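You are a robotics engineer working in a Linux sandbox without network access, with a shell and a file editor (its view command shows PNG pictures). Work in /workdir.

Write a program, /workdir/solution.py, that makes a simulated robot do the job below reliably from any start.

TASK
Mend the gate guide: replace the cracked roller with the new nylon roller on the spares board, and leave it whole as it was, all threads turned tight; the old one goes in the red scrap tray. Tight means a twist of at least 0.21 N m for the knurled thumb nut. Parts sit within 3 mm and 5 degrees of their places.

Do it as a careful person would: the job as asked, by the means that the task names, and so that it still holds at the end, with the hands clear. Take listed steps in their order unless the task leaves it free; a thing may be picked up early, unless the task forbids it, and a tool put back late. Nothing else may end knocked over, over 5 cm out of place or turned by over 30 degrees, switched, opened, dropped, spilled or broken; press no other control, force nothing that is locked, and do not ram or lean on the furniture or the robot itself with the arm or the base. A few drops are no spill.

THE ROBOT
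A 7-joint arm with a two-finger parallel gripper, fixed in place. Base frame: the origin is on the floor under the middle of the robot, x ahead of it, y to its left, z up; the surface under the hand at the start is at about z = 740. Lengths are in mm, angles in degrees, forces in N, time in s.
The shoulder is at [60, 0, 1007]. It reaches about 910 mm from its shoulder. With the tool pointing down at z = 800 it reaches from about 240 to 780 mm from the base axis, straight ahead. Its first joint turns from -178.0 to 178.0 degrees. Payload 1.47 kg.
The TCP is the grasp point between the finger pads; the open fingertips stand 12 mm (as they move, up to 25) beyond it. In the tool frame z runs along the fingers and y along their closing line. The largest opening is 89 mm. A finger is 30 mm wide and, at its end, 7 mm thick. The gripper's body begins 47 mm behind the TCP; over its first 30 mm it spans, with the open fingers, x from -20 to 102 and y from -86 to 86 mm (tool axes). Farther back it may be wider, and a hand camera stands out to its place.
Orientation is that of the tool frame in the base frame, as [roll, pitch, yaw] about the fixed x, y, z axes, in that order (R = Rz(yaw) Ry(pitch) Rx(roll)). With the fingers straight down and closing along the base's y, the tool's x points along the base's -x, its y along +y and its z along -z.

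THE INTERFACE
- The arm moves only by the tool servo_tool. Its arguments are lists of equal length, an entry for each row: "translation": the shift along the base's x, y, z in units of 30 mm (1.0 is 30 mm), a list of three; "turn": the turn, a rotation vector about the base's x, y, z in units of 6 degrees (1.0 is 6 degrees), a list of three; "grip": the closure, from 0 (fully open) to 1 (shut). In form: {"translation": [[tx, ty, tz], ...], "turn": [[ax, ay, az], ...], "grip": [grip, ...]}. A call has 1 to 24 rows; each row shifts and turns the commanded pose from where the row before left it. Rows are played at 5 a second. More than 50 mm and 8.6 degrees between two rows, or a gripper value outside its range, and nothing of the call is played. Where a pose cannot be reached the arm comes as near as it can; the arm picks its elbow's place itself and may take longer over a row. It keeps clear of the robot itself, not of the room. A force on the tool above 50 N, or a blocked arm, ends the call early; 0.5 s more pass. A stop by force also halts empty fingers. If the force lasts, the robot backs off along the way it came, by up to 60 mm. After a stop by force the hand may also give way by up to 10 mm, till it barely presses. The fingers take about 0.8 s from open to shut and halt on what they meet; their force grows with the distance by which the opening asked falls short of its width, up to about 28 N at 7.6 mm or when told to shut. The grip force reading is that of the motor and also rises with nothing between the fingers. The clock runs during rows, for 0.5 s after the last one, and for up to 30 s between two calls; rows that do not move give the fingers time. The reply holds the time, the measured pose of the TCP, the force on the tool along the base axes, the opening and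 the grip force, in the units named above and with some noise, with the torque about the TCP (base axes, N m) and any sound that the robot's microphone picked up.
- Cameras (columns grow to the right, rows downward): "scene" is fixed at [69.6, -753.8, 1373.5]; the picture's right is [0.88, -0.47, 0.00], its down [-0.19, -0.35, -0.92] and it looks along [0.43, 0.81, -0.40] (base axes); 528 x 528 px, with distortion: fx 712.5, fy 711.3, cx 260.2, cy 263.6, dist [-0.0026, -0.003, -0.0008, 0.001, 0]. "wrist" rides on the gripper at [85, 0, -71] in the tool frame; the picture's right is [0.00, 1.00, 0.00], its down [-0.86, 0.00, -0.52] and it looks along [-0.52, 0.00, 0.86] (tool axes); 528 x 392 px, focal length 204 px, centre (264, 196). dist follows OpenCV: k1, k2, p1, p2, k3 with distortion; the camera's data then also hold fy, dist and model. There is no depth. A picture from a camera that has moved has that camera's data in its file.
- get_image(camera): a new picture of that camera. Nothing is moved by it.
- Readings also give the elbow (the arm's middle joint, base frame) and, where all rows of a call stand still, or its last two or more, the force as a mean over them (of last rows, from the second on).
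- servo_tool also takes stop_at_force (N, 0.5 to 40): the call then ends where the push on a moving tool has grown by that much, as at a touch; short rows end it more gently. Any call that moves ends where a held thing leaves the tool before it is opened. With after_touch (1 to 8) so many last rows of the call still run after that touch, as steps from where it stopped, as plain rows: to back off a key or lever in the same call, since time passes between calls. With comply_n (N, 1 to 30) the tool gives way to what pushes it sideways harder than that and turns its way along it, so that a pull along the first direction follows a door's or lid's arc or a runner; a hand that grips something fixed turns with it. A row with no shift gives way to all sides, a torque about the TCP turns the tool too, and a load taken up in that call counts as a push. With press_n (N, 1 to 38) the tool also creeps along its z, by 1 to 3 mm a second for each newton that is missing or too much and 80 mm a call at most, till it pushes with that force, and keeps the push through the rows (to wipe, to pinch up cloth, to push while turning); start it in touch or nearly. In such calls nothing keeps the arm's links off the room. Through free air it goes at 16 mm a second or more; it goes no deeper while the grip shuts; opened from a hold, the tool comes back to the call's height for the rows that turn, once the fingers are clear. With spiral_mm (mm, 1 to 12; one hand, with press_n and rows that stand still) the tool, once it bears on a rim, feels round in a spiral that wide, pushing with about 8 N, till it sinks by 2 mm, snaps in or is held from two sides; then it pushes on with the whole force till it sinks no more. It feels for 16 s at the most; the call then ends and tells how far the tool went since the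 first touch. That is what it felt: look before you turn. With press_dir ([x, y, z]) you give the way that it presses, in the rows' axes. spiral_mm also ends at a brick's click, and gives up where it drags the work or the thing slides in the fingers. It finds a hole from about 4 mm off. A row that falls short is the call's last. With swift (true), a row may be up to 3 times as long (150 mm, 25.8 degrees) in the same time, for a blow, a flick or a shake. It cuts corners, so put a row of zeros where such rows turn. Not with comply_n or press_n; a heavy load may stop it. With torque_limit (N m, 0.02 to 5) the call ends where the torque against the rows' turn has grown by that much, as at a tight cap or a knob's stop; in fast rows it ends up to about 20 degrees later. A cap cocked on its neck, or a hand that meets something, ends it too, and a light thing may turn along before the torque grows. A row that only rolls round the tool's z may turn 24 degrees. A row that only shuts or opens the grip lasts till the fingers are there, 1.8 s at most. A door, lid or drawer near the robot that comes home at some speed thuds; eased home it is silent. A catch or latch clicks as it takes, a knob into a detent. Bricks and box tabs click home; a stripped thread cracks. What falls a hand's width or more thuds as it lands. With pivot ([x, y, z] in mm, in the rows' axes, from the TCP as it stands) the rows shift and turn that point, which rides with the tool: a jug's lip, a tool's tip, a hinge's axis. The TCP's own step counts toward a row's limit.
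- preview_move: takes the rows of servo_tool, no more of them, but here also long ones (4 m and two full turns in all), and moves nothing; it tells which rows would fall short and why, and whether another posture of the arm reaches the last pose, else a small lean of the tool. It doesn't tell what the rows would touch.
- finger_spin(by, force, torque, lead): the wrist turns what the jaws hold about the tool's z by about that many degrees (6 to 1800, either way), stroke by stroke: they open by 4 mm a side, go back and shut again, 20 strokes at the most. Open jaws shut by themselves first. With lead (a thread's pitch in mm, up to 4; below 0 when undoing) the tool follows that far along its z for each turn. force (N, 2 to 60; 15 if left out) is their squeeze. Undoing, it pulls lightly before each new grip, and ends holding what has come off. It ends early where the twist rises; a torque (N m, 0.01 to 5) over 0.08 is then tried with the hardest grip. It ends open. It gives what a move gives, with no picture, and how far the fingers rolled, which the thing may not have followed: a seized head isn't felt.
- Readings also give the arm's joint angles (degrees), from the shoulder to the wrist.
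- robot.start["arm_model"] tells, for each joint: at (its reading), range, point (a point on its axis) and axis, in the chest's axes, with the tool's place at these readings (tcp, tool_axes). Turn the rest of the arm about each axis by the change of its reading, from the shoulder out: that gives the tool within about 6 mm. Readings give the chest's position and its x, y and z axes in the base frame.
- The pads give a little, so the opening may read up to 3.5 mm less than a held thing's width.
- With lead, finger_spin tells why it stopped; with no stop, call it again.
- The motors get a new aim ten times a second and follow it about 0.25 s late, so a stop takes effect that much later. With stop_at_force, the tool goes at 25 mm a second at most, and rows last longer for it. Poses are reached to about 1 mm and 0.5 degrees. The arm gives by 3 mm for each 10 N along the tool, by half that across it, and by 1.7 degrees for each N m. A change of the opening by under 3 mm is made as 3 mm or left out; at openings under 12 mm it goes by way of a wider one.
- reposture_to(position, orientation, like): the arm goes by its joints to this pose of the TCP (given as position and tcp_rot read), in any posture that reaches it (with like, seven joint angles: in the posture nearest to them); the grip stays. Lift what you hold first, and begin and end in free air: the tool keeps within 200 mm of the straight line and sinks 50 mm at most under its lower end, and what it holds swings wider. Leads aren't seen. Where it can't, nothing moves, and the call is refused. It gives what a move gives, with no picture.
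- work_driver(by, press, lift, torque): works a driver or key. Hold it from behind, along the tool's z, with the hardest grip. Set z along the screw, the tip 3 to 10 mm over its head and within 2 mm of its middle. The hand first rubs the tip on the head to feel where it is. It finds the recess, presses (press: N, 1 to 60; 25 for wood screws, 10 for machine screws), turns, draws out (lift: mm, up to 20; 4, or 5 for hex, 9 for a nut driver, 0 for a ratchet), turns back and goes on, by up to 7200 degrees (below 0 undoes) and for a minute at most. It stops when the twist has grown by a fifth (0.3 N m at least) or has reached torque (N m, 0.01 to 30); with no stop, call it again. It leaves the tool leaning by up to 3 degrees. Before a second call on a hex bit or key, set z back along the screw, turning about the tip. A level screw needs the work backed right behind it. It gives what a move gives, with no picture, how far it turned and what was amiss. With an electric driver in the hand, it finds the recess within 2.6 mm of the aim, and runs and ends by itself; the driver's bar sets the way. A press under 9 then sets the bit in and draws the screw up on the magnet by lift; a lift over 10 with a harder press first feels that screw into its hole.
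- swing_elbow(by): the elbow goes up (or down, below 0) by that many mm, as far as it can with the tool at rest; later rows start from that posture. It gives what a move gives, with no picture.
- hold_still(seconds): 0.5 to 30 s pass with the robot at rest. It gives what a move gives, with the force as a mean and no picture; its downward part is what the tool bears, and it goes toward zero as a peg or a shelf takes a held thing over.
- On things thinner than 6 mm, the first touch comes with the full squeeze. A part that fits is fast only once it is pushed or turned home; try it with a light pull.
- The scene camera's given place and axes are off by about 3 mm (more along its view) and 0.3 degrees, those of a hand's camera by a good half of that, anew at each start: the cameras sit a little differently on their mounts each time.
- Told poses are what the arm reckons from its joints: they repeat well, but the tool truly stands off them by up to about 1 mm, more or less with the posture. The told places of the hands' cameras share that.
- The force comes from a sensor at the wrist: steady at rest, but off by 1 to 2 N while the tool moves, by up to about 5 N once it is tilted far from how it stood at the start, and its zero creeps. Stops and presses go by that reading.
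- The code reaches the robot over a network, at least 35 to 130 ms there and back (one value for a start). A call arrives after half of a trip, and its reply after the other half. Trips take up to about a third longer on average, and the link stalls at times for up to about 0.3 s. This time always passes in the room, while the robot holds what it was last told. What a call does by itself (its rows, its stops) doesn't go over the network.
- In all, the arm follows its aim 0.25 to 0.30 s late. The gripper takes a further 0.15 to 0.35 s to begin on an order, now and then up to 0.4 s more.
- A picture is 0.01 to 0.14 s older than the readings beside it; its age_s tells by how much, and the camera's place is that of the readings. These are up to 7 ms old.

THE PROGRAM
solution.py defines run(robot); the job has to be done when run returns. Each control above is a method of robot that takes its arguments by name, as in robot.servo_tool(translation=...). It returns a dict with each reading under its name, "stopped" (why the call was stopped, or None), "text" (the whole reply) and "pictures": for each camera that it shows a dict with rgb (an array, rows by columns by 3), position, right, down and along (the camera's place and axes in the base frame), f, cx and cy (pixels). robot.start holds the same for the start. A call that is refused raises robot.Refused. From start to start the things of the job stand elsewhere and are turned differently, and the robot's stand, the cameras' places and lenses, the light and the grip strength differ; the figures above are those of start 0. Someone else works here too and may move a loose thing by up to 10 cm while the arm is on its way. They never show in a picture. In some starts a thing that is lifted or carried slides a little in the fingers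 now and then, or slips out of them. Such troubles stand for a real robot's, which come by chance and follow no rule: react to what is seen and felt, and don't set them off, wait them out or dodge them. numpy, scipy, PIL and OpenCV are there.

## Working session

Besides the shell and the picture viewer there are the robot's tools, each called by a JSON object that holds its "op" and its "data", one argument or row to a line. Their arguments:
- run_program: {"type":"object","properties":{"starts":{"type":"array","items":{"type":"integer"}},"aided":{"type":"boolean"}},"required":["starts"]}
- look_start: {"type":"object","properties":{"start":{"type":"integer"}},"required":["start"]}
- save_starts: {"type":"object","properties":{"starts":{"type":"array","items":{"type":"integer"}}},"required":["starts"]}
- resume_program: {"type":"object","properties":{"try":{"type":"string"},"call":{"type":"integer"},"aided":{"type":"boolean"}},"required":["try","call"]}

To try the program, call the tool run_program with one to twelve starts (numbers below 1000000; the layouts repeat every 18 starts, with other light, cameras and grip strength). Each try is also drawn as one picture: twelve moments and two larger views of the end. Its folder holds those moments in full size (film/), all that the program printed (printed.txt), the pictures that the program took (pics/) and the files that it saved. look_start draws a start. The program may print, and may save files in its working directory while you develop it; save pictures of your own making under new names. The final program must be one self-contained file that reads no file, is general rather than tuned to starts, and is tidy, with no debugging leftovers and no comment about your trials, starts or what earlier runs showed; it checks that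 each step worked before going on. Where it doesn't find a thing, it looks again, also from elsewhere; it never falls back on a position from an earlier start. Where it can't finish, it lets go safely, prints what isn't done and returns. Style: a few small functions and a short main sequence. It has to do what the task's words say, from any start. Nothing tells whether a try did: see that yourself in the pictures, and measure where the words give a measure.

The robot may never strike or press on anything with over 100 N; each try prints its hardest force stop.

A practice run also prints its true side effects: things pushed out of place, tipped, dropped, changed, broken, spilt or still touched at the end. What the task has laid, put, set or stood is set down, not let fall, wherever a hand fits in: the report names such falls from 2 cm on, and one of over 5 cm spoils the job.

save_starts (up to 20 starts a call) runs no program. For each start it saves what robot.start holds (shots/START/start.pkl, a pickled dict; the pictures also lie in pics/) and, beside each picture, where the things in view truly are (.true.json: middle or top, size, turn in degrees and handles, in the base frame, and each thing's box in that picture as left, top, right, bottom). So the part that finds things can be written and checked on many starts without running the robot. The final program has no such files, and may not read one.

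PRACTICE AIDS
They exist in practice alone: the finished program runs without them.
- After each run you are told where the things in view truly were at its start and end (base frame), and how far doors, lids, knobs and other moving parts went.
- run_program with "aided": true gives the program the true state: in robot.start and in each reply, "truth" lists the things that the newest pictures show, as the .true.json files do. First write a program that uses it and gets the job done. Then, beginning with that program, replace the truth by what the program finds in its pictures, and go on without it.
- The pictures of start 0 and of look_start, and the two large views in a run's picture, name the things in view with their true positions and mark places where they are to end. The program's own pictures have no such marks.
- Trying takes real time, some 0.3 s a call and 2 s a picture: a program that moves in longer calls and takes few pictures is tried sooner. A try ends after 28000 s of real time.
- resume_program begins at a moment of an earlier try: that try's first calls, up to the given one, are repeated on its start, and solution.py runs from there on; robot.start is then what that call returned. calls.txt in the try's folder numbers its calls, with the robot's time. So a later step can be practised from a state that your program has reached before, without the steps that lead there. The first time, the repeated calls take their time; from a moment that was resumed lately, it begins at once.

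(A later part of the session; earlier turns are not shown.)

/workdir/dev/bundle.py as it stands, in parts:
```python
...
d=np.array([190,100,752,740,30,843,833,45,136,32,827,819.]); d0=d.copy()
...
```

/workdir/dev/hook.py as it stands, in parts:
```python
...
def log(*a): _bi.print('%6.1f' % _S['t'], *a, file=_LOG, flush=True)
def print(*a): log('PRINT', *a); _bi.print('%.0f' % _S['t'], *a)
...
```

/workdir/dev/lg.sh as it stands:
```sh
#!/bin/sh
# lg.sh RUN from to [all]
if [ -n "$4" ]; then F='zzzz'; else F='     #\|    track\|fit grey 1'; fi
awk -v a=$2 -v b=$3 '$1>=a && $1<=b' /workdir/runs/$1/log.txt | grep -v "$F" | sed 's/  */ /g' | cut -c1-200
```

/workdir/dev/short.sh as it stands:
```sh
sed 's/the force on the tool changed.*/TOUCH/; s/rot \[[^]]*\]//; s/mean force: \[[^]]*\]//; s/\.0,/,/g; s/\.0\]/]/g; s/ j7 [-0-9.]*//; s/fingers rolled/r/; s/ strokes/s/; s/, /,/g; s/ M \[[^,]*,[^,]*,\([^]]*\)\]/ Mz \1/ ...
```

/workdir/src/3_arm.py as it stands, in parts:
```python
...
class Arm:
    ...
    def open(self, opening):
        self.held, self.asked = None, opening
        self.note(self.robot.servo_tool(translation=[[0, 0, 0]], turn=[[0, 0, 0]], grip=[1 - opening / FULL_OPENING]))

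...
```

View /workdir/runs/028_start53/film.png

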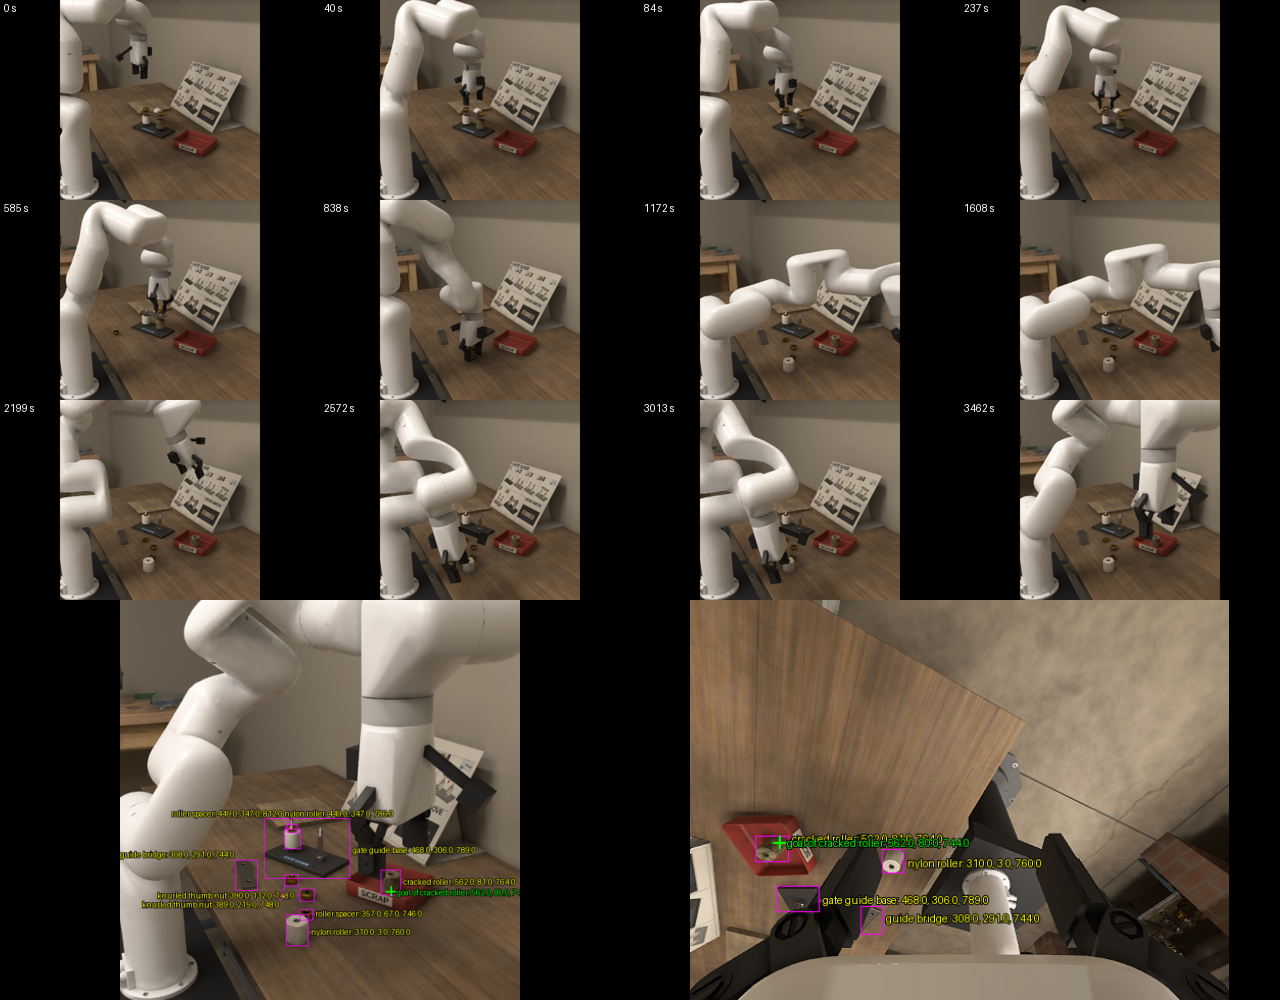

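```bash
cd /workdir; dev/lg.sh 028_start43 905 1003 all | grep -v "hyp\|patches" | cut -c1-220 | head -70; echo; dev/lg.sh 028_start138 795 870 | head -60
```

```text
 917.2 #340 finger 0 [494.0, 370.8, 872.1] [179.1, 0.2, 33.5] F [1.1, -0.8, 0.8] Mz 0.01 w 11.5 j [-3, 0, 7] 250.0 the grip shut on nothing
 917.2 > rise_of thumb nut[487.4 377.11 845. 104. -0.2 ]
 919.1 #341 servo_ 1 [493.9, 371.0, 884.5] [-180.0, 0.1, 33.6] F [-0.3, 0.1, -0.3] Mz 0.01 w 10.8 j [-3, 1, 6] 
 921.7 #342 servo_ 10 [498.6, 333.3, 895.4] [179.8, -0.1, 103.7] F [0.0, 0.3, 0.1] Mz 0.0 w 88.8 j [8, -3, -64] 
 922.8 pic 51 close_look call 344
 922.8 fit grey 1 from [498.17 333.58 746. 103.79 0. ] by [0.51 0.18 0. 0.04 0. ] q 0.70 
 922.8 track [498.7 333.85 746. 103.7 0. ] like 0.96
 922.8 track [498.7 333.85 746. 103.7 0. ] like 0.96
 922.8 fit brass 1 from [488.04 377.57 838. 103.7 0. ] by [ 0. 0. -0.64 0. 0. ] q 0.09 
 922.8 fit brass 1 from [488.04 377.57 842. 103.7 0. ] by [ 0. 0. -4.66 0. 0. ] q 0.09 
 922.8 fit brass 1 from [488.04 377.57 846. 103.7 0. ] by [ 0. 0. -8.7 0. 0. ] q 0.09 
 922.8 > find thumb nut[488.04 377.57 838. 103.7 0. ]
 926.0 #345 servo_ 9 [500.4, 309.3, 864.6] [-179.9, -14.9, 41.7] F [-0.1, 0.2, -0.1] Mz 0.01 w 88.8 j [1, 4, -10] 
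 927.1 pic 52 examine call 347
 929.5 #348 servo_ 7 [419.7, 398.4, 863.7] [-179.9, -14.9, 41.3] F [0.3, 0.3, 0.1] Mz 0.01 w 88.8 j [3, -5, 11] 
 930.5 pic 53 examine call 350
 940.8 #351 servo_ 9 [505.7, 263.1, 863.8] [-179.9, -14.9, 37.4] F [0.0, 0.5, 0.1] Mz -0.01 w 88.8 j [-1, 5, -11] 
 941.8 pic 54 examine call 353
 944.5 #354 servo_ 8 [433.1, 359.5, 863.7] [179.6, -15.0, 37.5] F [0.1, 0.2, 0.2] Mz 0.0 w 88.8 j [3, -6, 12] 
 945.5 pic 55 examine call 356
 953.4 #357 servo_ 7 [466.4, 309.3, 1070.5] [-179.5, -30.0, 36.8] F [0.3, 0.6, -0.1] Mz -0.02 w 88.8 j [-4, -1, 1] 
 954.5 pic 56 overview call 359
 958.1 #360 servo_ 12 [678.5, 351.4, 864.2] [179.6, -15.1, 34.4] F [-0.1, 0.5, 0.0] Mz 0.0 w 88.8 j [-5, 6, -8] 
 959.1 pic 57 examine call 362
 961.8 #363 servo_ 8 [610.8, 449.8, 863.4] [-180.0, -15.1, 34.2] F [0.3, 0.2, -0.1] Mz 0.0 w 88.8 j [-7, 5, 3] 
 962.8 pic 58 examine call 365
 962.8 < find thumb nut[679.74 422.38 751. 0. 0. ] = None TRUTH [680.0, 424.0, 748.0] 122.0 0 cpu 19.9
 962.8 PRINT put on the thumb nut: it isn't on its stud
 969.5 #366 servo_ 8 [683.1, 353.1, 864.2] [180.0, -15.1, 34.7] F [-0.1, 0.2, 0.1] Mz 0.0 w 88.8 j [-6, 7, -10] 
 970.5 pic 59 examine call 368
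 972.9 #369 servo_ 7 [615.3, 451.2, 862.6] [-179.9, -15.0, 34.3] F [0.2, 0.4, 0.0] Mz 0.0 w 88.8 j [-6, 4, 3] 
 974.0 pic 60 examine call 371
 983.7 #372 servo_ 22 [384.3, 119.1, 863.4] [-179.8, -14.8, 29.8] F [0.3, 0.5, 0.1] Mz 0.0 w 88.8 j [-17, -8, -5] 
 984.8 pic 61 examine call 374
 987.2 #375 servo_ 7 [324.1, 223.3, 863.4] [179.7, -14.9, 29.9] F [0.1, 0.3, 0.1] Mz 0.0 w 88.8 j [1, -6, 17] 
 988.2 pic 62 examine call 377
 988.2 > put_on thumb nut[680.09 421.64 745. 0. 180. ]
 988.2 > find thumb nut[680.09 421.64 745. 0. 180. ]
 997.9 #378 servo_ 21 [683.9, 350.8, 863.2] [-180.0, -14.9, 34.5] F [0.5, 0.5, 0.0] Mz 0.0 w 88.8 j [-4, 6, -8] 
 998.9 pic 63 examine call 380
1001.7 #381 servo_ 8 [616.1, 450.8, 863.9] [-179.6, -14.9, 33.9] F [0.0, 0.1, 0.4] Mz 0.01 w 88.8 j [-4, 3, 4] 
1002.8 pic 64 examine call 383
1002.8 < find thumb nut[679.74 422. 745. 0. 180. ] = None TRUTH [680.0, 424.0, 748.0] 122.0 0 cpu 5.7
1002.8 preview would fall short: row 5, 6, 7, 8, 9, 10 (row 5: the arm is stretched; short by 11.0 mm and 12.0 degrees; another posture of the arm reaches the last pose)
1002.8 preview would fall short: row 5, 6, 7, 8, 9 (row 5: the arm is stretched; short by 11.0 mm and 13.0 degrees; another posture of the arm reaches the last pose)
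1002.8 preview would fall short: row 5, 6, 7, 8, 9, 10 (row 5: the arm is stretched; short by 6.0 mm and 6.0 degrees; another posture of the arm reaches the last pose)
1002.8 preview would fall short: row 5, 6, 7, 8, 9 (row 5: the arm is stretched; short by 6.0 mm and 6.0 degrees; another posture of the arm reaches the last pose)
1002.8 preview would fall short: row 5, 6, 7, 8, 9, 10, 11, 12 (row 5: the arm is stretched; short by 10.0 mm and 10.0 degrees; another posture of the arm reaches the last pose)
1002.8 preview would fall short: row 5, 6, 7, 8, 9, 10 (row 5: the arm is stretched; short by 10.0 mm and 12.0 degrees; another posture of the arm reaches the last pose)
1002.8 preview would fall short: row 4, 5, 6, 7, 8, 9 (row 4: the arm is stretched; short by 3.0 mm and 3.0 degrees; another posture of the arm reaches the last pose)
1002.8 preview would fall short: row 5, 6, 7, 8, 9 (row 5: the arm is stretched; short by 10.0 mm and 12.0 degrees; another posture of the arm reaches the last pose)
1002.8 preview would fall short: row 6, 7, 8, 9, 10 (row 6: the arm is stretched; short by 10.0 mm and 11.0 degrees; another posture of the arm reaches the last pose)
1002.8 preview would fall short: row 5, 6, 7, 8, 9, 10 (row 5: the arm is stretched; short by 4.0 mm and 5.0 degrees; another posture of the arm reaches the last pose)
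1002.8 preview would fall short: row 5, 6, 7, 8, 9, 10 (row 5: the arm is stretched; short by 8.0 mm and 9.0 degrees; another posture of the arm reaches the last pose)
1002.8 preview would fall short: row 5, 6, 7, 8, 9 (row 5: the arm is stretched; short by 4.0 mm and 5.0 degrees; another posture of the arm reaches the last pose)
1002.8 preview would fall short: row 5, 6, 7, 8, 9, 10 (row 5: the arm is stretched; short by 11.0 mm and 12.0 degrees; another posture of the arm reaches the last pose)
1002.8 preview would fall short: row 5, 6, 7, 8, 9 (row 5: the arm is stretched; short by 11.0 mm and 13.0 degrees; another posture of the arm reaches the last pose)
1002.8 < plan_grasp thumb nut[679.74 422. 745. 0. 180. ] = ([671.31 424.47 768.23 -16.3 56. ] 50 -180.00) TRUTH [680.0, 424.0, 748.0] 122.0 0 cpu 0.9
1002.8 > pick_up thumb nut[679.74 422. 745. 0. 180. ]

 798.2 pic 42 close_look call 273
 798.2 < rise_of bridge[ 249.12 -463.93 823.95 4.31 0. ] = 0.95 TRUTH [250.0, -463.0, 823.0] 4.0 0 cpu 0.5
 798.2 < put_on bridge[ 249.12 -463.93 823.95 4.31 0. ] = None TRUTH [250.0, -463.0, 823.0] 4.0 0 cpu 7.0
 798.2 > put_on thumb nut[ 346.4 -306.2 751. 4.7 -0. ]
 798.2 > find thumb nut[ 346.4 -306.2 751. 4.7 -0. ]
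 802.5 pic 43 examine call 276
 806.3 pic 44 examine call 279
 806.3 < patches thumb nut[ 346.4 -306.2 751. 4.7 -0. ] = ([ 346.4 -306.2 751. 0. 0. ]) TRUTH [346.0, -305.0, 748.0] 66.0 0 cpu 0.1
 806.3 hyp [ 345.71 -305.75 751. 4.7 0. ] q 0.79
 806.3 hyp [ 345.01 -305.85 748.96 4.7 0. ] q 0.80
 806.3 hyp [ 345.6 -305.74 750.54 4.7 0. ] q 0.79
 806.3 hyp [ 344.99 -305.86 748.92 4.7 0. ] q 0.79
 806.3 hyp [ 344.66 -305.73 746. 4.7 0. ] q 0.66
 806.3 hyp [ 344.99 -305.86 748.93 4.7 0. ] q 0.79
 806.3 hyp [ 343.04 -309.93 751.88 47.99 90. ] q 0.41
 806.3 hyp [ 346.71 -305.37 754.14 7.99 45. ] q 0.71
 806.3 hyp [ 345.93 -305.58 751.39 6.57 45. ] q 0.72
 806.3 hyp [ 346.07 -305.62 751.57 3.22 45. ] q 0.73
 806.3 hyp [ 345.52 -305.71 750.2 3.84 45. ] q 0.72
 806.3 hyp [ 345.42 -305.71 749.14 -3.21 45. ] q 0.69
 806.3 hyp [ 345.4 -305.73 749.85 -2.12 45. ] q 0.71
 806.3 hyp [ 346.67 -305.1 754.14 40.98 45. ] q 0.71
 806.3 hyp [ 346.44 -305.22 753.03 40.63 45. ] q 0.71
 806.3 hyp [ 346.24 -305.26 752.53 40.45 45. ] q 0.70
 806.3 hyp [ 345.42 -305.62 749.98 37.11 45. ] q 0.72
 806.3 hyp [ 345.4 -305.64 749.14 39.05 45. ] q 0.71
 806.3 hyp [ 345.35 -305.64 749.74 35.95 45. ] q 0.72
 806.3 hyp [ 346.51 -304.94 754.14 78.3 45. ] q 0.64
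 806.3 hyp [ 346.39 -305.23 753.11 62.76 45. ] q 0.68
 806.3 hyp [ 346.23 -305.3 752.77 78.67 45. ] q 0.63
 806.3 hyp [ 346.4 -305.2 753.2 65.01 45. ] q 0.68
 806.3 hyp [ 345.4 -305.63 749.14 74.02 45. ] q 0.54
 806.3 hyp [ 346.38 -305.23 753.02 61.16 45. ] q 0.68
 806.3 hyp [ 347.24 -307.44 748.24 142.67 45. ] q 0.53
 806.3 hyp [ 346.14 -306.4 748.63 147.64 45. ] q 0.41
 806.3 hyp [ 347.23 -307.34 748.3 143.7 45. ] q 0.53
 806.3 hyp [ 346.56 -306.74 749.14 145.3 45. ] q 0.45
 806.3 hyp [ 347.13 -307.45 748.07 141.84 45. ] q 0.53
 806.3 hyp [ 344.84 -306.89 754.14 195.96 45. ] q 0.50
 806.3 hyp [ 344.36 -308.03 756.05 202.66 45. ] q 0.54
 806.3 hyp [ 345.77 -305.66 749.18 190.49 45. ] q 0.49
 806.3 hyp [ 345.38 -305.66 748.12 193.66 45. ] q 0.48
 806.3 hyp [ 346.15 -305.5 749.14 194.98 45. ] q 0.50
 806.3 hyp [ 346.24 -304.85 745.01 202.65 45. ] q 0.49
 806.3 hyp [ 345.23 -307.18 754.14 237.47 45. ] q 0.55
 806.3 hyp [ 344.58 -307.81 754.49 246.18 45. ] q 0.60
 806.3 hyp [ 345.91 -306.11 751.41 230.95 45. ] q 0.51
 806.3 hyp [ 346.06 -305.47 748.26 220.19 45. ] q 0.51
 806.3 hyp [ 346.34 -305.32 749.14 226.41 45. ] q 0.52
 806.3 hyp [ 346.66 -304.57 744.95 216.43 45. ] q 0.53
 806.3 hyp [ 346.1 -306.7 754.14 274.68 45. ] q 0.56
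 806.3 hyp [ 345.46 -307.46 752.18 279.96 45. ] q 0.61
 806.3 hyp [ 345.79 -306.34 750.3 278.66 45. ] q 0.54
 806.3 hyp [ 345.6 -307.26 751.67 285.56 45. ] q 0.59
 806.3 hyp [ 345.75 -305.95 749.14 273.41 45. ] q 0.50
 806.3 hyp [ 345.41 -307.07 751.22 278.4 45. ] q 0.59
 806.3 hyp [ 346.56 -305.86 754.14 332.07 45. ] q 0.59
 806.3 hyp [ 345.4 -305.89 749.64 342.03 45. ] q 0.69
 806.3 hyp [ 345.65 -305.92 750.29 332.02 45. ] q 0.70
 806.3 hyp [ 345.36 -305.88 749.56 337.34 45. ] q 0.68
```

```bash
cd /workdir; cat dev/lib.py dev/t9.py dev/v.py; dev/lg.sh 028_start43 872 917.3 all | grep -v "hyp\|patches\|preview" | cut -c1-170 | tail -22; du -sh runs; ls runs | sed 's/_.*//' | uniq -c | tr '\n' ' '
```

```text
import pickle,glob,time,sys
exec(''.join(open(f).read() for f in sorted(glob.glob('/workdir/src/[1-9]_*.py'))))
np.set_printoptions(precision=2,suppress=True,linewidth=220)
L=lambda f:pickle.load(open(f,'rb'))
class FR:
    def __init__(s,n): s.start=L(f'/workdir/shots/{n}/start.pkl')
def overlay(pic,data,items,S=4,pad=15):
    im=cv2.resize(data['rgb'],None,fx=S,fy=S,interpolation=cv2.INTER_CUBIC)[:,:,::-1].copy(); allp=[]
    for solid,col,pose in items:
        pts,n,e,off=pic.trace(solid,col,pose,3); at=pic.project(placed(pts,pose)); allp.append(pic.project(placed(solid,pose)))
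        for a,b in zip(at,e):
            cv2.circle(im,tuple(((a+.5)*S).astype(int)),1,(0,255,0),-1)
            if np.isfinite(b[0]): cv2.circle(im,tuple(((b+.5)*S).astype(int)),1,(0,0,255),-1)
    if not allp: return im
    allp=np.vstack(allp); lo=np.maximum((allp.min(0)-pad)*S,0).astype(int); hi=((allp.max(0)+pad)*S).astype(int)
    return im[lo[1]:hi[1],lo[0]:hi[0]]
def tile(ims,cols,out='/tmp/o.png'):
    h=max(i.shape[0] for i in ims); w=max(i.shape[1] for i in ims)
    rows=(len(ims)+cols-1)//cols; o=np.zeros((rows*h,cols*w,3),np.uint8)
    for k,i in enumerate(ims): o[k//cols*h:k//cols*h+i.shape[0],k%cols*w:k%cols*w+i.shape[1]]=i
    cv2.imwrite(out,o)
def saved(f):
    x=L(f); cam=Camera(); cam.mount=x['mount']; cam.wood=x['wood']; return Picture(cam,x,x['w']),x
exec(open('/workdir/dev/t4.py').read().split("def ex(")[0])
_f=fit; Q=[]
def fit(*a,**k):
    r=_f(*a,**k); Q.append(r); return r
def ex(run,n,get,show=False):
    n0=int(run.split('start')[1])%18; b=bench_at(run,n0,n); part=get(b); ps=[saved(f'/workdir/runs/{run}/p%03d.pkl'%k) for k in (n,n+1)]
    pics=[p for p,x in ps]; it=iter(pics); b.go=lambda *a:None; b.arm.picture=lambda c:next(it); Q.clear(); t0=time.time()
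    near=part.pose.copy(); mid=(np.array(ps[0][1]['tcp'])+ps[1][1]['tcp'])/2
    if gap(near,mid)>90: near=pose_of(mid+20*heading(bearing(mid)),750)
    ok=b.examine(part,near,False)
    key={'new roller':'nylon'}.get(part.name,part.name)
    T=[t for t in ps[1][1]['truth'] if key in t['name']]; t=min(T,key=lambda t:gap(t['centre'],part.pose)) if T else None
    qs=sorted([(round(q,2),gap(p,t['centre'])<6 if t else False) for p,q in Q],reverse=True)
    print(run,n,part.name,part.pose if ok else None,part.mounted,'truth',t and (t['centre'],t['yaw'],t['tilt']),'q true',max([q for q,k in qs if k] or [0]),'false',max([q for q,k in qs if not k] or [0]),'%.1fs'%(time.time()-t0))
    if show: return [overlay(p,x,[(part.outline,part.colour,part.pose)],S=3,pad=40) for p,x in ps]
br=lambda b:b.bridge
def pairs(run,name):
    out=[]; cur=None; last=None
    for l in open(f'/workdir/runs/{run}/log.txt'):
        if '> find ' in l: cur=l.split('> find ')[1].strip()
        if ' pic ' in l and 'examine' in l and cur and cur.startswith(name):
            n=int(l.split()[2])
            if last==n-1: out.append(n-1); last=None
            else: last=n
    return out
def full_bench(run,n):
    n0=int(run.split('start')[1])%18; b=bench_at(run,n0,n); ps=[]
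    for k in range(14):
        x=L(f'/workdir/runs/{run}/p%03d.pkl'%k)
        if x['tag']=='survey': ps.append(k)
    b.map_table([saved(f'/workdir/runs/{run}/p%03d.pkl'%k)[0] for k in [ps[0]-1]+ps]); b.arm.can_reach=lambda p:True
    return b
exec(open('/workdir/dev/lib.py').read())
run=sys.argv[1]; ims=[]
for n in sys.argv[3:]:
    x=L(f'/workdir/runs/{run}/p%03d.pkl'%int(n)); im=x['rgb'][:,:,::-1].copy(); cv2.putText(im,n,(5,20),0,0.7,(0,0,255),2); ims.append(im)
tile(ims,int(sys.argv[2]))
 875.3 #324 servo_ 2 [322.5, 414.4, 788.9] [-179.8, -0.3, 103.8] F [-0.2, 0.2, -0.1] Mz 0.0 w 49.6 j [7, -4, -44] 
 876.3 #325 servo_ 2 [322.3, 413.0, 789.3] [179.9, 0.1, 103.7] F [0.1, 0.3, 0.1] Mz 0.0 w 49.6 j [7, -4, -43] 
 877.3 #326 servo_ 2 [322.0, 414.5, 789.2] [179.9, 0.1, 103.8] F [0.1, 0.1, 0.2] Mz 0.01 w 49.6 j [7, -4, -43] 
 878.3 #327 servo_ 2 [322.0, 414.4, 789.3] [179.9, 0.1, 103.8] F [-0.1, 0.2, 0.2] Mz 0.01 w 49.6 j [7, -4, -43] 
 879.3 #328 servo_ 2 [322.5, 412.8, 789.4] [-179.8, -0.3, 103.8] F [0.2, 0.0, 0.3] Mz 0.01 w 49.6 j [7, -4, -44] 
 880.3 #329 servo_ 2 [322.1, 414.3, 789.2] [179.9, 0.1, 103.7] F [-0.1, 0.1, 0.2] Mz 0.01 w 49.6 j [7, -4, -43] 
 881.9 #330 servo_ 5 5 [322.5, 413.4, 769.2] [179.9, 0.1, 103.8] F [0.0, 0.4, 0.0] Mz 0.0 w 49.6 j [7, -5, -43] 
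 883.3 #331 servo_ 1 [322.5, 413.5, 769.3] [179.9, 0.1, 104.0] F [0.0, 0.5, 0.1] Mz 0.01 w 29.5 j [7, -5, -43] 
 883.3 < pick_up thumb nut[322.23 413.81 751. 103.3 0. ] = None TRUTH [323.0, 415.0, 748.0] -180.0 1 cpu 0.4
 883.3 > slide_on thumb nut[322.23 413.81 751. 103.3 0. ]
 885.2 #332 servo_ 5 9 [322.7, 413.4, 791.0] [-179.5, -0.1, 104.0] F [0.0, -0.1, -0.8] Mz 0.0 w 29.5 j [8, -4, -44] 
 888.4 #333 servo_ 13 [486.6, 376.7, 880.5] [179.8, 0.4, 104.0] F [0.1, 0.3, -0.8] Mz 0.01 w 29.5 j [2, -1, -62] 
 889.8 #334 servo_ 4 4 [487.6, 377.6, 870.5] [-179.9, -0.1, 103.9] F [-0.1, 0.2, -0.4] Mz 0.01 w 29.5 j [2, -1, -62] 
 890.8 #335 servo_ 2 [488.6, 376.4, 872.2] [-179.9, -0.1, 103.4] F [0.3, 0.2, -0.8] Mz 0.01 w 29.5 j [2, -1, -62] 
 891.8 #336 servo_ 2 [486.8, 377.1, 870.9] [179.8, 0.4, 104.0] F [0.1, 0.5, -0.6] Mz 0.01 w 29.5 j [2, -1, -62] 
 892.8 #337 servo_ 2 [486.9, 377.4, 871.9] [-179.9, -0.1, 103.9] F [0.2, 0.4, -0.6] Mz 0.01 w 29.5 j [2, -1, -62] 
 893.8 #338 servo_ 2 [487.6, 376.5, 870.7] [179.8, 0.4, 103.5] F [0.3, 0.6, -0.8] Mz 0.01 w 29.5 j [2, -1, -61] 
 895.1 #339 servo_ 5 4 [487.5, 376.7, 863.3] [-179.9, -0.1, 104.0] F [-0.8, 0.7, -3.8] Mz 0.01 w 29.5 j [2, -1, -62] stopped in row 4: the force on the tool changed by as
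 895.1 < slide_on thumb nut[487.4 377.11 845. 104. -0.2 ] = None TRUTH [488.0, 378.0, 842.0] -180.0 0 cpu 0.3
 895.1 > tighten thumb nut[487.4 377.11 845. 104. -0.2 ]
 917.2 #340 finger 0 [494.0, 370.8, 872.1] [179.1, 0.2, 33.5] F [1.1, -0.8, 0.8] Mz 0.01 w 11.5 j [-3, 0, 7] 250.0 the grip shut on nothing
 917.2 > rise_of thumb nut[487.4 377.11 845. 104. -0.2 ]
5.2G	runs
      1 002       1 003       1 004      10 005       6 006       2 007       2 008       1 009       1 010       4 011       4 012       4 013       1 014       1 015       1 016       4 017       4 018       4 019       1 020      12 021       1 024       1 025      12 026       4 027      12 028 
```

```bash
cd /workdir; grep -l "shut on nothing" runs/*/log.txt; grep -h " finger " runs/*/log.txt | sed 's/.*j \[[^]]*\] //' | sed 's/^[-0-9.]* //' | cut -c1-60 | sort | uniq -c | sort -rn | head; grep -c "> tighten" runs/*/log.txt | awk -F: '{s+=$2} END {print s}'; grep -n "^ *340\|^ *339\|^ *341" runs/028_start43/calls.txt | cut -c1-900; ls runs/028_start43 | grep -v pkl | head -20; ls runs/028_start43/film
```

```text
runs/006_start16/log.txt
runs/028_start43/log.txt
    327 
     92 it has come off its thread and is still held
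     62 the twist at the wrist rose to the torque asked for
      8 it turns too hard, or the strokes slip, at about 0.44 N m
      7 it turns too hard, or the strokes slip, at about 0.43 N m
      4 it turns too hard, or the strokes slip, at about 0.46 N m
      4 it turns too hard, or the strokes slip, at about 0.45 N m
      2 it turns too hard, or the strokes slip, at about 0.42 N m
      1 the grip shut on nothing
51
339:339 895.1 s servo_tool
340:340 917.2 s finger_spin
341:341 919.1 s servo_tool
calls.txt
film
film.png
log.txt
pics
printed.txt
solution.py
00_0s.png
01_26s.png
02_56s.png
03_77s.png
04_168s.png
05_297s.png
06_545s.png
07_679s.png
08_839s.png
09_1036s.png
10_1305s.png
11_1639s.png
```

```bash
cd /workdir; grep -B12 -A3 "shut on nothing" runs/006_start16/log.txt | cut -c1-230 | tail -22; echo; for r in runs/028_* runs/021_*; do grep -A2 "< slide_on thumb" $r/log.txt | grep "slide_on\|finger" | awk '{if ($3=="slide_on") {printf "%s ", $0} else print}' | sed 's/  */ /g; s/cpu.*#/#/; s/F \[.*Mz/Mz/; s/< slide_on thumb//' | cut -c1-200; done | head -30
```

```text
spacer down 29.6 t 581.1 p [565.0, 231.8, 862.0] rot [-180.0, -0.1, -85.9] F [-0.3, 0.0, 0.2] M [-0.06, -0.02, 0.0] w 23.9 27.7 j7 110.3 stopped in row 5: the force on the tool changed by as much as was asked; the commanded pose n
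spacer spiral 0.1 t 585.1 p [564.9, 229.4, 832.5] rot [-179.9, 0.0, -85.8] F [0.9, -0.5, 1.1] M [-0.03, 0.01, 0.0] w 23.9 27.3 j7 110.0 mean force: [-0.35, -1.29, 3.5] | the tool went since the first touch: [-0.6, -1.7, -11.8] | s
g [('e base', 562.0, 274.0, 789.0, -86.0, 0), ('roller', 559.0, 319.0, 786.0, -86.0, 0), ('spacer', 559.0, 319.0, 812.0, -86.0, 0), ('spacer', 565.0, 229.0, 812.0, -86.0, 0), ('roller', 565.0, 229.0, 786.0, -87.0, 0)]
bridge above t 607.1 p [562.1, 277.5, 868.7] rot [-179.9, -0.1, -86.0] F [0.1, 0.3, -2.2] M [-0.03, 0.01, 0.0] w 32.1 27.5 j7 115.6 
bridge down 19.1 t 608.4 p [562.5, 277.2, 864.1] rot [-179.9, 0.0, -86.0] F [-0.2, 0.3, -1.0] M [0.01, 0.01, 0.02] w 32.1 27.7 j7 115.5 stopped in row 4: the force on the tool changed by as much as was asked; the commanded pose no
bridge spiral -0.1 t 613.6 p [562.3, 274.2, 844.9] rot [-179.6, 0.3, -86.6] F [-0.5, 0.4, -1.3] M [-0.04, -0.01, 0.0] w 32.1 28.1 j7 115.6 mean force: [-0.29, 0.01, 3.41] | the tool went since the first touch: [-1.1, -3.7, -19.1] 
g [('e base', 562.0, 274.0, 789.0, -86.0, 0), ('roller', 559.0, 318.0, 786.0, -86.0, 0), ('spacer', 559.0, 318.0, 812.0, -86.0, 0), ('spacer', 565.0, 229.0, 812.0, -86.0, 0), ('bridge', 562.0, 274.0, 823.0, -87.0, 0), ('roller', 5
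nut above t 633.6 p [565.2, 232.6, 869.6] rot [-180.0, -0.1, -87.9] F [0.0, 0.5, -0.4] M [-0.08, 0.0, 0.01] w 30.0 27.8 j7 112.8 
nut down 2.0 t 635.0 p [565.5, 232.6, 866.6] rot [-180.0, -0.1, -87.9] F [-0.5, 0.4, 0.9] M [-0.07, -0.03, 0.01] w 30.0 27.9 j7 112.8 stopped in row 4: the force on the tool changed by as much as was asked; the commanded pose now 
[([247.0, 283.0, 748.0], 94.0, 180), ([565.0, 233.0, 846.0], 92.0, 0)]
preturn t 637.4 p [565.1, 232.4, 866.7] rot [-179.9, 0.1, -155.5] F [-0.5, -0.3, 4.1] M [-0.06, 0.01, 0.01] w 30.0 27.0 j7 176.8 
[([247.0, 283.0, 748.0], 94.0, 180), ([565.0, 233.0, 846.0], 25.0, 0)]
spin t 655.0 p [563.5, 236.3, 869.4] rot [-179.2, 0.0, 24.4] F [-0.3, 0.7, 0.7] M [-0.07, -0.03, 0.01] w 17.2 27.8 j7 4.2 mean force: [-0.22, 0.53, 0.63] | fingers rolled: 0.0 | strokes: 0 | stopped: the grip shut on nothing
[([247.0, 283.0, 748.0], 94.0, 180), ([561.0, 238.0, 842.0], 28.0, 71)]
the grip shut on nothing ['stopped', 'text', 'time', 'position', 'tcp_rot', 'wrist_force', 'mean force', 'moment', 'gripper_width', 'finger_force', 'joint angles', 'elbow', 'chest position', 'chest axes', 'fingers rolled', 'stroke
g [('e base', 562.0, 274.0, 789.0, -86.0, 0), ('roller', 559.0, 318.0, 786.0, -86.0, 0), ('spacer', 559.0, 318.0, 812.0, -86.0, 0), ('spacer', 565.0, 229.0, 812.0, -86.0, 0), ('bridge', 562.0, 274.0, 823.0, -87.0, 0), ('mb nut', 5
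nut above t 684.1 p [558.3, 321.7, 870.0] rot [179.7, 0.1, -87.8] F [-0.1, 0.5, 0.4] M [-0.07, -0.02, 0.01] w 0.0 22.8 j7 119.5 
nut down -1.8 t 685.8 p [558.4, 321.5, 862.8] rot [179.7, 0.0, -87.8] F [-0.3, 0.3, 1.1] M [-0.08, 0.0, 0.01] w 0.0 23.0 j7 119.5 stopped in row 4: the force on the tool changed by as much as was asked; the commanded pose now lies

 937.5  nut[693.69 121.02 845.6 -54. 0.1 ] = None TRUTH [694.0, 120.0, 842.0] -87.0 0 #330 finger 0 [694.1, 120.4, 858.4] [179.4, -0.3, -164.4] Mz 0.01 w 44.5 j [-30, 24, 162] 1010.0 
1181.7  nut[641.01 193.62 845. -54. 0.1 ] = None TRUTH [641.0, 193.0, 842.0] 87.0 0 #380 finger 0 [640.8, 193.1, 859.7] [179.9, -0.2, -163.6] Mz -0.01 w 44.9 j [-25, 16, 172] 1010.0 
 906.1  nut[545.21 292.11 845.2 74.5 0. ] = None TRUTH [546.0, 293.0, 842.0] -178.0 0 #340 finger 0 [545.9, 292.3, 859.2] [-179.7, 0.1, -156.4] Mz 0.0 w 44.5 j [-32, 18, 176] 1130.0 
1121.6  nut[520.77 205.18 845.2 74.6 -0.1 ] = None TRUTH [521.0, 206.0, 842.0] 175.0 0 #376 finger 0 [520.5, 205.6, 858.9] [179.8, 0.1, -135.9] Mz -0.01 w 44.5 j [-8, 3, 158] 1110.0 
 910.0  nut[621.18 245.03 845.3 54.9 -0. ] = None TRUTH [621.0, 243.0, 842.0] 174.0 0 #322 finger 0 [620.1, 243.9, 860.1] [-179.3, 0.3, -135.9] Mz -0.01 w 44.9 j [-17, 10, 153] 1090.0 
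1127.3  nut[568.65 171.14 844.8 54.5 -0.3 ] = None TRUTH [569.0, 170.0, 842.0] -31.0 0 #366 finger 0 [568.0, 170.7, 858.4] [-179.2, 0.2, -146.4] Mz 0.02 w 44.9 j [-15, 6, 161] 1100.0 
 921.9  nut[ 294.22 -460.58 845.3 4.3 0.1 ] = None TRUTH [295.0, -460.0, 842.0] 65.0 0 #343 finger 0 [294.8, -460.4, 858.8] [179.7, -0.3, 103.8] Mz 0.0 w 44.4 j [-58, 31, 172] 1160.0 
1143.1  nut[ 204.17 -467.67 845.6 4.8 0. ] = None TRUTH [205.0, -467.0, 842.0] -127.0 0 #381 finger 0 [204.6, -467.3, 861.2] [180.0, 0.3, 125.0] Mz 0.01 w 45.1 j [-53, 19, 148] 1140.0 
 966.4  nut[630.37 210.77 845.2 -60. -0.1 ] = None TRUTH [631.0, 210.0, 842.0] 103.0 0 #344 finger 0 [630.8, 210.5, 858.3] [-179.2, 0.3, -140.3] Mz 0.01 w 44.5 j [-16, 9, 155] 980.0 
1189.5  nut[584.57 287.98 845.1 -60.3 -0. ] = None TRUTH [585.0, 287.0, 842.0] -74.0 0 #387 finger 0 [585.4, 287.2, 858.7] [179.5, -0.8, -151.1] Mz 0.02 w 44.5 j [-19, 13, 172] 990.0 
 885.2  nut[568.02 274.55 845.3 52.1 -0.2 ] = None TRUTH [568.0, 275.0, 842.0] -147.0 0 #305 finger 0 [568.8, 275.5, 858.3] [-179.3, -0.1, -128.4] Mz 0.0 w 44.5 j [-10, 5, 154] 1080.0 
1114.5  nut[512.25 203.63 845.5 52.1 -0.1 ] = None TRUTH [513.0, 204.0, 842.0] -161.0 0 #353 finger 0 [512.7, 204.4, 859.7] [179.5, 0.8, -138.7] Mz -0.01 w 44.9 j [-6, 3, 161] 1090.0 
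 836.4  nut[ 170.59 -526.1 847. -115.3 0.1 ] = None TRUTH [170.0, -528.0, 845.0] 102.0 0 #308 finger 0 [169.9, -526.1, 863.0] [-179.9, 0.0, 93.7] Mz 0.03 w 44.7 j [-58, 33, 166] 1050.0 
1152.0  nut[ 208.51 -444.45 845.1 -115.7 0. ] = None TRUTH [208.0, -445.0, 842.0] -80.0 0 #380 finger 0 [208.8, -445.4, 860.4] [-179.3, -0.1, 94.7] Mz 0.01 w 44.7 j [-75, 34, 170] 1050.0 
 895.1  nut[487.4 377.11 845. 104. -0.2 ] = None TRUTH [488.0, 378.0, 842.0] -180.0 0 #340 finger 0 [494.0, 370.8, 872.1] [179.1, 0.2, 33.5] Mz 0.01 w 11.5 j [-3, 0, 7] 250.0 the grip shut on nothing
1238.4  nut[487.59 377.34 845.4 103.8 0.3 ] = None TRUTH [488.0, 378.0, 842.0] -134.0 0 #524 finger 0 [488.1, 377.6, 858.7] [179.2, -0.7, -117.1] Mz 0.01 w 44.9 j [-8, 5, 155] 1120.0 
1452.5  nut[508.76 289.95 845.1 103.6 0. ] = None TRUTH [509.0, 290.0, 842.0] 107.0 0 #562 finger 0 [509.4, 290.3, 859.9] [179.5, 0.2, -126.9] Mz 0.02 w 45.1 j [-9, 5, 156] 1130.0 
1002.5  nut[589.85 363.11 846.9 85.6 -0.1 ] = None TRUTH [590.0, 364.0, 844.0] -18.0 0 #390 finger 0 [590.3, 363.6, 861.6] [179.9, -0.1, -135.3] Mz -0.01 w 44.8 j [-18, 13, 162] 1120.0 
1240.5  nut[583.38 273.7 845.4 85.4 -0.3 ] = None TRUTH [583.0, 274.0, 842.0] -65.0 0 #443 finger 0 [583.0, 274.1, 858.9] [-179.2, 0.4, -135.4] Mz -0.01 w 44.4 j [-17, 10, 157] 1120.0 
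 837.4  nut[555.93 343.74 845.4 83.7 -0.3 ] = None TRUTH [556.0, 346.0, 842.0] -8.0 0 #309 finger 0 [555.7, 345.2, 857.2] [-179.5, 0.6, -146.3] Mz 0.0 w 44.7 j [-23, 15, 172] 1130.0 
1053.0  nut[546.63 254.58 845.1 83.6 0. ] = None TRUTH [547.0, 256.0, 842.0] 163.0 0 #350 finger 0 [546.8, 255.6, 858.9] [179.6, -0.7, -136.5] Mz 0.01 w 44.3 j [-13, 7, 160] 1120.0 
 885.6  nut[556.86 319.66 845.2 92.9 -0.3 ] = None TRUTH [557.0, 320.0, 842.0] -92.0 0 #304 finger 0 [556.7, 319.5, 860.3] [179.9, -0.3, -147.8] Mz -0.01 w 44.9 j [-22, 14, 172] 1140.0 
1094.8  nut[561.51 229.96 844.8 92.2 0.4 ] = None TRUTH [562.0, 230.0, 842.0] -29.0 0 #340 finger 0 [561.4, 229.7, 858.1] [179.8, -0.2, -137.7] Mz -0.01 w 44.5 j [-14, 7, 157] 1130.0 
 787.6  nut[502.3 454.44 845.4 92.8 0.3 ] = None TRUTH [502.0, 455.0, 842.0] 172.0 0 #292 finger 0 [502.3, 455.1, 857.3] [179.2, -0.1, -117.2] Mz 0.0 w 44.4 j [-14, 11, 157] 1110.0 
1002.2  nut[506.92 364.14 845.6 92.8 0.1 ] = None TRUTH [507.0, 365.0, 842.0] 172.0 0 #331 finger 0 [506.8, 365.1, 860.5] [180.0, -0.3, -168.3] Mz -0.01 w 44.8 j [-95, 79, 168] 646.0 
 987.0  nut[560.27 301.73 845.3 71.6 0. ] = None TRUTH [561.0, 301.0, 842.0] 12.0 0 #369 finger 0 [559.8, 301.4, 859.3] [-179.4, 0.8, -158.8] Mz 0.04 w 44.8 j [-38, 23, 175] 1130.0 
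1194.9  nut[531.49 215.98 845.3 71.8 -0.2 ] = None TRUTH [533.0, 216.0, 842.0] -92.0 0 #407 finger 0 [531.2, 215.9, 859.0] [-179.5, -0.7, -138.2] Mz 0.02 w 44.8 j [-10, 3, 161] 1110.0 
1102.9  nut[546.24 292.1 845.6 74.5 0.2 ] = None TRUTH [546.0, 292.0, 842.0] 1.0 0 #413 finger 0 [547.7, 292.9, 860.7] [179.6, -0.5, -156.7] Mz 0.01 w 44.6 j [-32, 19, 175] 1130.0 
1314.7  nut[522.36 205.48 845. 74.1 -0. ] = None TRUTH [522.0, 205.0, 842.0] 86.0 0 #459 finger 0 [521.9, 205.5, 858.9] [-180.0, 0.2, -136.0] Mz 0.0 w 44.3 j [-8, 3, 158] 1110.0 
 850.1  nut[621.5 242.87 845.4 54.5 0. ] = None TRUTH [621.0, 243.0, 842.0] -7.0 0 #318 finger 0 [622.0, 242.8, 860.1] [179.4, -0.1, -136.3] Mz 0.0 w 44.9 j [-14, 10, 154] 1090.0 
```

```bash
cd /workdir; cat > solution.py <<'E'
import pickle
def run(robot):
    print(robot.start['position'], robot.start['joint angles'])
    r = robot.finger_spin(by=1800, lead=1.25, force=25, torque=0.3)
    print(r['text'][:900])
    r = robot.get_image(camera='wrist')
    print([(t['centre'], t['yaw'], t['tilt']) for t in r['truth'] if 'nut' in t['name']])
E
```

```text
(no output)
```

{"op": "resume_program", "data": {
  "try": "028_start43",
  "call": 339,
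  "aided": true
}}

```text
start 43: the program ran to its end; ended at 962 s after 2 calls; force stops 0; side effects: none; picture: runs/029_start43/film.png
truly, at the start (base frame, mm): gate guide base middle [498.0, 334.0, 789.0], turned -76.0 degrees; nylon roller middle [487.0, 378.0, 786.0], turned -76.0 degrees; roller spacer middle [487.0, 378.0, 812.0], turned -76.0 degrees; nylon roller middle [539.0, 507.0, 775.0], turned 167.0 degrees; roller spacer middle [508.0, 290.0, 812.0], turned -76.0 degrees; guide bridge middle [498.0, 334.0, 823.0], turned -76.0 degrees; knurled thumb nut middle [487.0, 378.0, 835.0], turned -76.0 degrees; knurled thumb nut middle [508.0, 290.0, 835.0], turned -76.0 degrees; cracked roller middle [508.0, 290.0, 786.0], turned -76.0 degrees; guide scrap top [569.0, 10.0, 744.0], turned -97.0 degrees; red scrap tray middle [569.0, 10.0, 757.0], turned -97.0 degrees
truly, at the end (base frame, mm): gate guide base middle [499.0, 334.0, 789.0], turned -76.0 degrees; nylon roller middle [488.0, 378.0, 786.0], turned -76.0 degrees; roller spacer middle [488.0, 378.0, 812.0], turned -76.0 degrees; nylon roller middle [510.0, 290.0, 786.0], turned 167.0 degrees; roller spacer middle [510.0, 290.0, 812.0], turned -77.0 degrees; guide bridge middle [499.0, 334.0, 823.0], turned -76.0 degrees; knurled thumb nut middle [488.0, 378.0, 839.0], turned 115.0 degrees; knurled thumb nut middle [387.0, 190.0, 748.0], turned 105.0 degrees; cracked roller middle [570.0, 11.0, 764.0], turned -77.0 degrees; guide scrap top [569.0, 10.0, 744.0], turned -97.0 degrees; spares board middle [582.0, 567.0, 747.0], turned -94.0 degrees; leaflet middle [800.0, 310.0, 873.0], turned -90.0 degrees; red scrap tray middle [569.0, 10.0, 757.0], turned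 -97.0 degrees
[487.5, 376.7, 863.2] [39.6, 25.1, 2.0, 101.2, -0.9, 53.8, -62.1]
time: 962.4
position: [486.9, 376.8, 867.7]
tcp_rot: [-179.9, -0.1, -146.9]
wrist_force: [0.1, 0.6, -0.2]
mean force: [0.2, 0.6, -0.22]
moment: [-0.08, 0.01, 0.01]
gripper_width: 44.9
finger_force: 0.1
joint angles: [71.8, 29.5, -35.8, 100.3, 20.0, 56.9, 175.3]
elbow: [146.1, 163.0, 1241.0]
chest position: [0.1, -0.1, 1007.1]
chest axes: [[1.0, 0.0, 0.0], [0.0, 1.0, 0.0], [0.0, 0.0, 1.0]]
fingers rolled: 1150.0
strokes: 7
[([488.0, 378.0, 839.0], 115.0, 0), ([387.0, 190.0, 748.0], 105.0, 0)]
```

```bash
cd /workdir; cat > /tmp/a.py <<'E'
import glob,re
for f in sorted(glob.glob('runs/02[18]_*/log.txt')+glob.glob('runs/01[5-8]_*/log.txt')):
    T=open(f).read().split('\n')
    for i,l in enumerate(T):
        if '< slide_on thumb' in l and i+2<len(T) and 'finger' in T[i+2]:
            g=lambda s:(eval(re.search(r'(\[[-\d., ]+\])',s).group(1)),eval(re.search(r'F (\[.*?\])',s).group(1)))
            p,F=g(T[i-1]); q,_=g(T[i+2]); print('%s Fz %.1f z %.1f dz %.1f'%(f[5:16],F[2],p[2],q[2]-p[2]),end=' | ')
E
python3 /tmp/a.py
```

```text
021_start20 Fz -0.9 z 862.9 dz -5.6 | 021_start20 Fz -3.4 z 863.0 dz -2.5 | 021_start21 Fz -0.7 z 862.8 dz -3.5 | 021_start21 Fz -0.5 z 862.8 dz -3.8 | 021_start22 Fz 0.2 z 863.7 dz -3.0 | 021_start22 Fz 0.0 z 862.1 dz -3.2 | 021_start24 Fz 0.1 z 862.4 dz -2.3 | 021_start24 Fz -2.5 z 862.6 dz -3.9 | 021_start26 Fz 0.6 z 862.7 dz -3.5 | 021_start26 Fz 0.4 z 863.9 dz -4.1 | 021_start29 Fz 0.3 z 863.5 dz -3.0 | 021_start29 Fz 0.0 z 862.8 dz -2.7 | 021_start31 Fz 0.7 z 862.6 dz -4.3 | 021_start31 Fz 1.4 z 862.1 dz -3.1 | 021_start32 Fz -2.2 z 862.3 dz -4.6 | 021_start32 Fz 0.0 z 862.7 dz -4.0 | 021_start33 Fz 0.2 z 862.3 dz -2.2 | 021_start33 Fz -0.6 z 862.2 dz -1.7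 | 028_start10 Fz -0.2 z 862.9 dz -4.5 | 028_start10 Fz -0.1 z 863.0 dz -3.3 | 028_start11 Fz 0.4 z 863.0 dz -3.8 | 028_start11 Fz 0.5 z 862.8 dz -3.9 | 028_start11 Fz 0.6 z 862.9 dz -2.8 | 028_start11 Fz 0.3 z 862.2 dz -3.8 | 028_start13 Fz 0.2 z 862.5 dz -3.7 | 028_start13 Fz 0.7 z 863.8 dz -2.6 | 028_start36 Fz 1.3 z 862.4 dz -4.1 | 028_start36 Fz 1.0 z 862.7 dz -4.0 | 028_start37 Fz 0.6 z 862.9 dz -4.6 | 028_start37 Fz 1.1 z 863.5 dz -3.8 | 028_start41 Fz 0.1 z 865.3 dz -2.3 | 028_start41 Fz -0.4 z 862.8 dz -2.4 | 028_start43 Fz -3.8 z 863.3 dz 8.8 | 028_start43 Fz 0.5 z 862.9 dz -4.2 | 028_start43 Fz 0.6 z 862.8 dz -2.9 | 028_start45 Fz -0.6 z 864.2 dz -2.6 | 028_start45 Fz 0.3 z 863.1 dz -4.2 | 028_start46 Fz 0.0 z 862.4 dz -5.2 | 028_start46 Fz 0.7 z 862.4 dz -3.5 | 028_start52 Fz -0.2 z 863.1 dz -2.8 | 028_start52 Fz 0.5 z 862.5 dz -4.4 | 
```

```bash
cd /workdir; cat > solution.py <<'E'
import pickle
def run(robot):
    print(robot.start['position'], robot.start['wrist_force'])
    r = robot.servo_tool(translation=[[0,0,0]], turn=[[0,0,0]], grip=[1-46/89])
    print(r['position'], r['wrist_force'], r['gripper_width'])
    r = robot.finger_spin(by=1800, lead=1.25, force=25, torque=0.3)
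    print(r['position'], r['time'], r['fingers rolled'], r['stopped'])
    r = robot.get_image(camera='wrist')
    print([(t['centre'], t['yaw'], t['tilt']) for t in r['truth'] if 'nut' in t['name']])
E
```

```text
(no output)
```

{"op": "resume_program", "data": {
  "try": "028_start43",
  "call": 339,
  "aided": true
}}

```text
start 43: the program ran to its end; ended at 964 s after 3 calls; force stops 0; side effects: none; picture: runs/030_start43/film.png
truly, at the start (base frame, mm): gate guide base middle [498.0, 334.0, 789.0], turned -76.0 degrees; nylon roller middle [487.0, 378.0, 786.0], turned -76.0 degrees; roller spacer middle [487.0, 378.0, 812.0], turned -76.0 degrees; nylon roller middle [539.0, 507.0, 775.0], turned 167.0 degrees; roller spacer middle [508.0, 290.0, 812.0], turned -76.0 degrees; guide bridge middle [498.0, 334.0, 823.0], turned -76.0 degrees; knurled thumb nut middle [487.0, 378.0, 835.0], turned -76.0 degrees; knurled thumb nut middle [508.0, 290.0, 835.0], turned -76.0 degrees; cracked roller middle [508.0, 290.0, 786.0], turned -76.0 degrees; guide scrap top [569.0, 10.0, 744.0], turned -97.0 degrees; red scrap tray middle [569.0, 10.0, 757.0], turned -97.0 degrees
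truly, at the end (base frame, mm): gate guide base middle [499.0, 334.0, 789.0], turned -76.0 degrees; nylon roller middle [488.0, 378.0, 786.0], turned -76.0 degrees; roller spacer middle [488.0, 378.0, 812.0], turned -76.0 degrees; nylon roller middle [510.0, 290.0, 786.0], turned 167.0 degrees; roller spacer middle [510.0, 290.0, 812.0], turned -77.0 degrees; guide bridge middle [499.0, 334.0, 823.0], turned -76.0 degrees; knurled thumb nut middle [488.0, 378.0, 839.0], turned 114.0 degrees; knurled thumb nut middle [387.0, 190.0, 748.0], turned 105.0 degrees; cracked roller middle [570.0, 11.0, 764.0], turned -77.0 degrees; guide scrap top [569.0, 10.0, 744.0], turned -97.0 degrees; spares board middle [582.0, 567.0, 747.0], turned -94.0 degrees; leaflet middle [800.0, 310.0, 873.0], turned -90.0 degrees; red scrap tray middle [569.0, 10.0, 757.0], turned -97.0 degrees
[487.5, 376.7, 863.2] [-0.8, 0.7, -3.8]
[487.7, 376.7, 865.6] [-0.3, 0.0, 0.0] 45.6
[487.1, 377.0, 862.6] 964.1 1150.0 None
[([488.0, 378.0, 839.0], 114.0, 0), ([387.0, 190.0, 748.0], 105.0, 0)]
```

```bash
cd /workdir; cat > solution.py <<'E'
import pickle
def run(robot):
    print(robot.start['position'], robot.start['wrist_force'], robot.start['stopped'])
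    r = robot.servo_tool(translation=[[0,0,0]]*8, turn=[[0,0,0]]*8, grip=[1]*8, press_n=2)
    print(r['position'], r['wrist_force'], r['gripper_width'], r['stopped'])
    r = robot.finger_spin(by=1800, lead=1.25, force=25, torque=0.3)
    print(r['position'], r['time'], r['fingers rolled'], r['stopped'])
    r = robot.get_image(camera='wrist')
    print([(t['centre'], t['yaw'], t['tilt']) for t in r['truth'] if 'nut' in t['name']])
E
```

```text
(no output)
```

{"op": "resume_program", "data": {
  "try": "028_start43",
  "call": 339,
  "aided": true
}}

```text
start 43: the program ran to its end; ended at 964 s after 3 calls; force stops 0; side effects: none; picture: runs/031_start43/film.png
truly, at the start (base frame, mm): gate guide base middle [498.0, 334.0, 789.0], turned -76.0 degrees; nylon roller middle [487.0, 378.0, 786.0], turned -76.0 degrees; roller spacer middle [487.0, 378.0, 812.0], turned -76.0 degrees; nylon roller middle [539.0, 507.0, 775.0], turned 167.0 degrees; roller spacer middle [508.0, 290.0, 812.0], turned -76.0 degrees; guide bridge middle [498.0, 334.0, 823.0], turned -76.0 degrees; knurled thumb nut middle [487.0, 378.0, 835.0], turned -76.0 degrees; knurled thumb nut middle [508.0, 290.0, 835.0], turned -76.0 degrees; cracked roller middle [508.0, 290.0, 786.0], turned -76.0 degrees; guide scrap top [569.0, 10.0, 744.0], turned -97.0 degrees; red scrap tray middle [569.0, 10.0, 757.0], turned -97.0 degrees
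truly, at the end (base frame, mm): gate guide base middle [499.0, 334.0, 789.0], turned -76.0 degrees; nylon roller middle [488.0, 378.0, 786.0], turned -76.0 degrees; roller spacer middle [488.0, 378.0, 812.0], turned -76.0 degrees; nylon roller middle [510.0, 290.0, 786.0], turned 167.0 degrees; roller spacer middle [510.0, 290.0, 812.0], turned -77.0 degrees; guide bridge middle [499.0, 334.0, 823.0], turned -76.0 degrees; knurled thumb nut middle [488.0, 378.0, 839.0], turned 110.0 degrees; knurled thumb nut middle [387.0, 190.0, 748.0], turned 105.0 degrees; cracked roller middle [570.0, 11.0, 764.0], turned -77.0 degrees; guide scrap top [569.0, 10.0, 744.0], turned -97.0 degrees; spares board middle [582.0, 567.0, 747.0], turned -94.0 degrees; leaflet middle [800.0, 310.0, 873.0], turned -90.0 degrees; red scrap tray middle [569.0, 10.0, 757.0], turned -97.0 degrees
[487.5, 376.7, 863.2] [-0.8, 0.7, -3.8] stopped in row 4: the force on the tool changed by as much as was asked; the commanded pose now lies on the row's line, as far along as the tool got
[488.1, 376.8, 863.4] [0.3, 0.6, 2.7] 29.5 None
[487.8, 377.0, 860.1] 964.3 1150.0 None
[([488.0, 378.0, 839.0], 110.0, 0), ([387.0, 190.0, 748.0], 105.0, 0)]
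```

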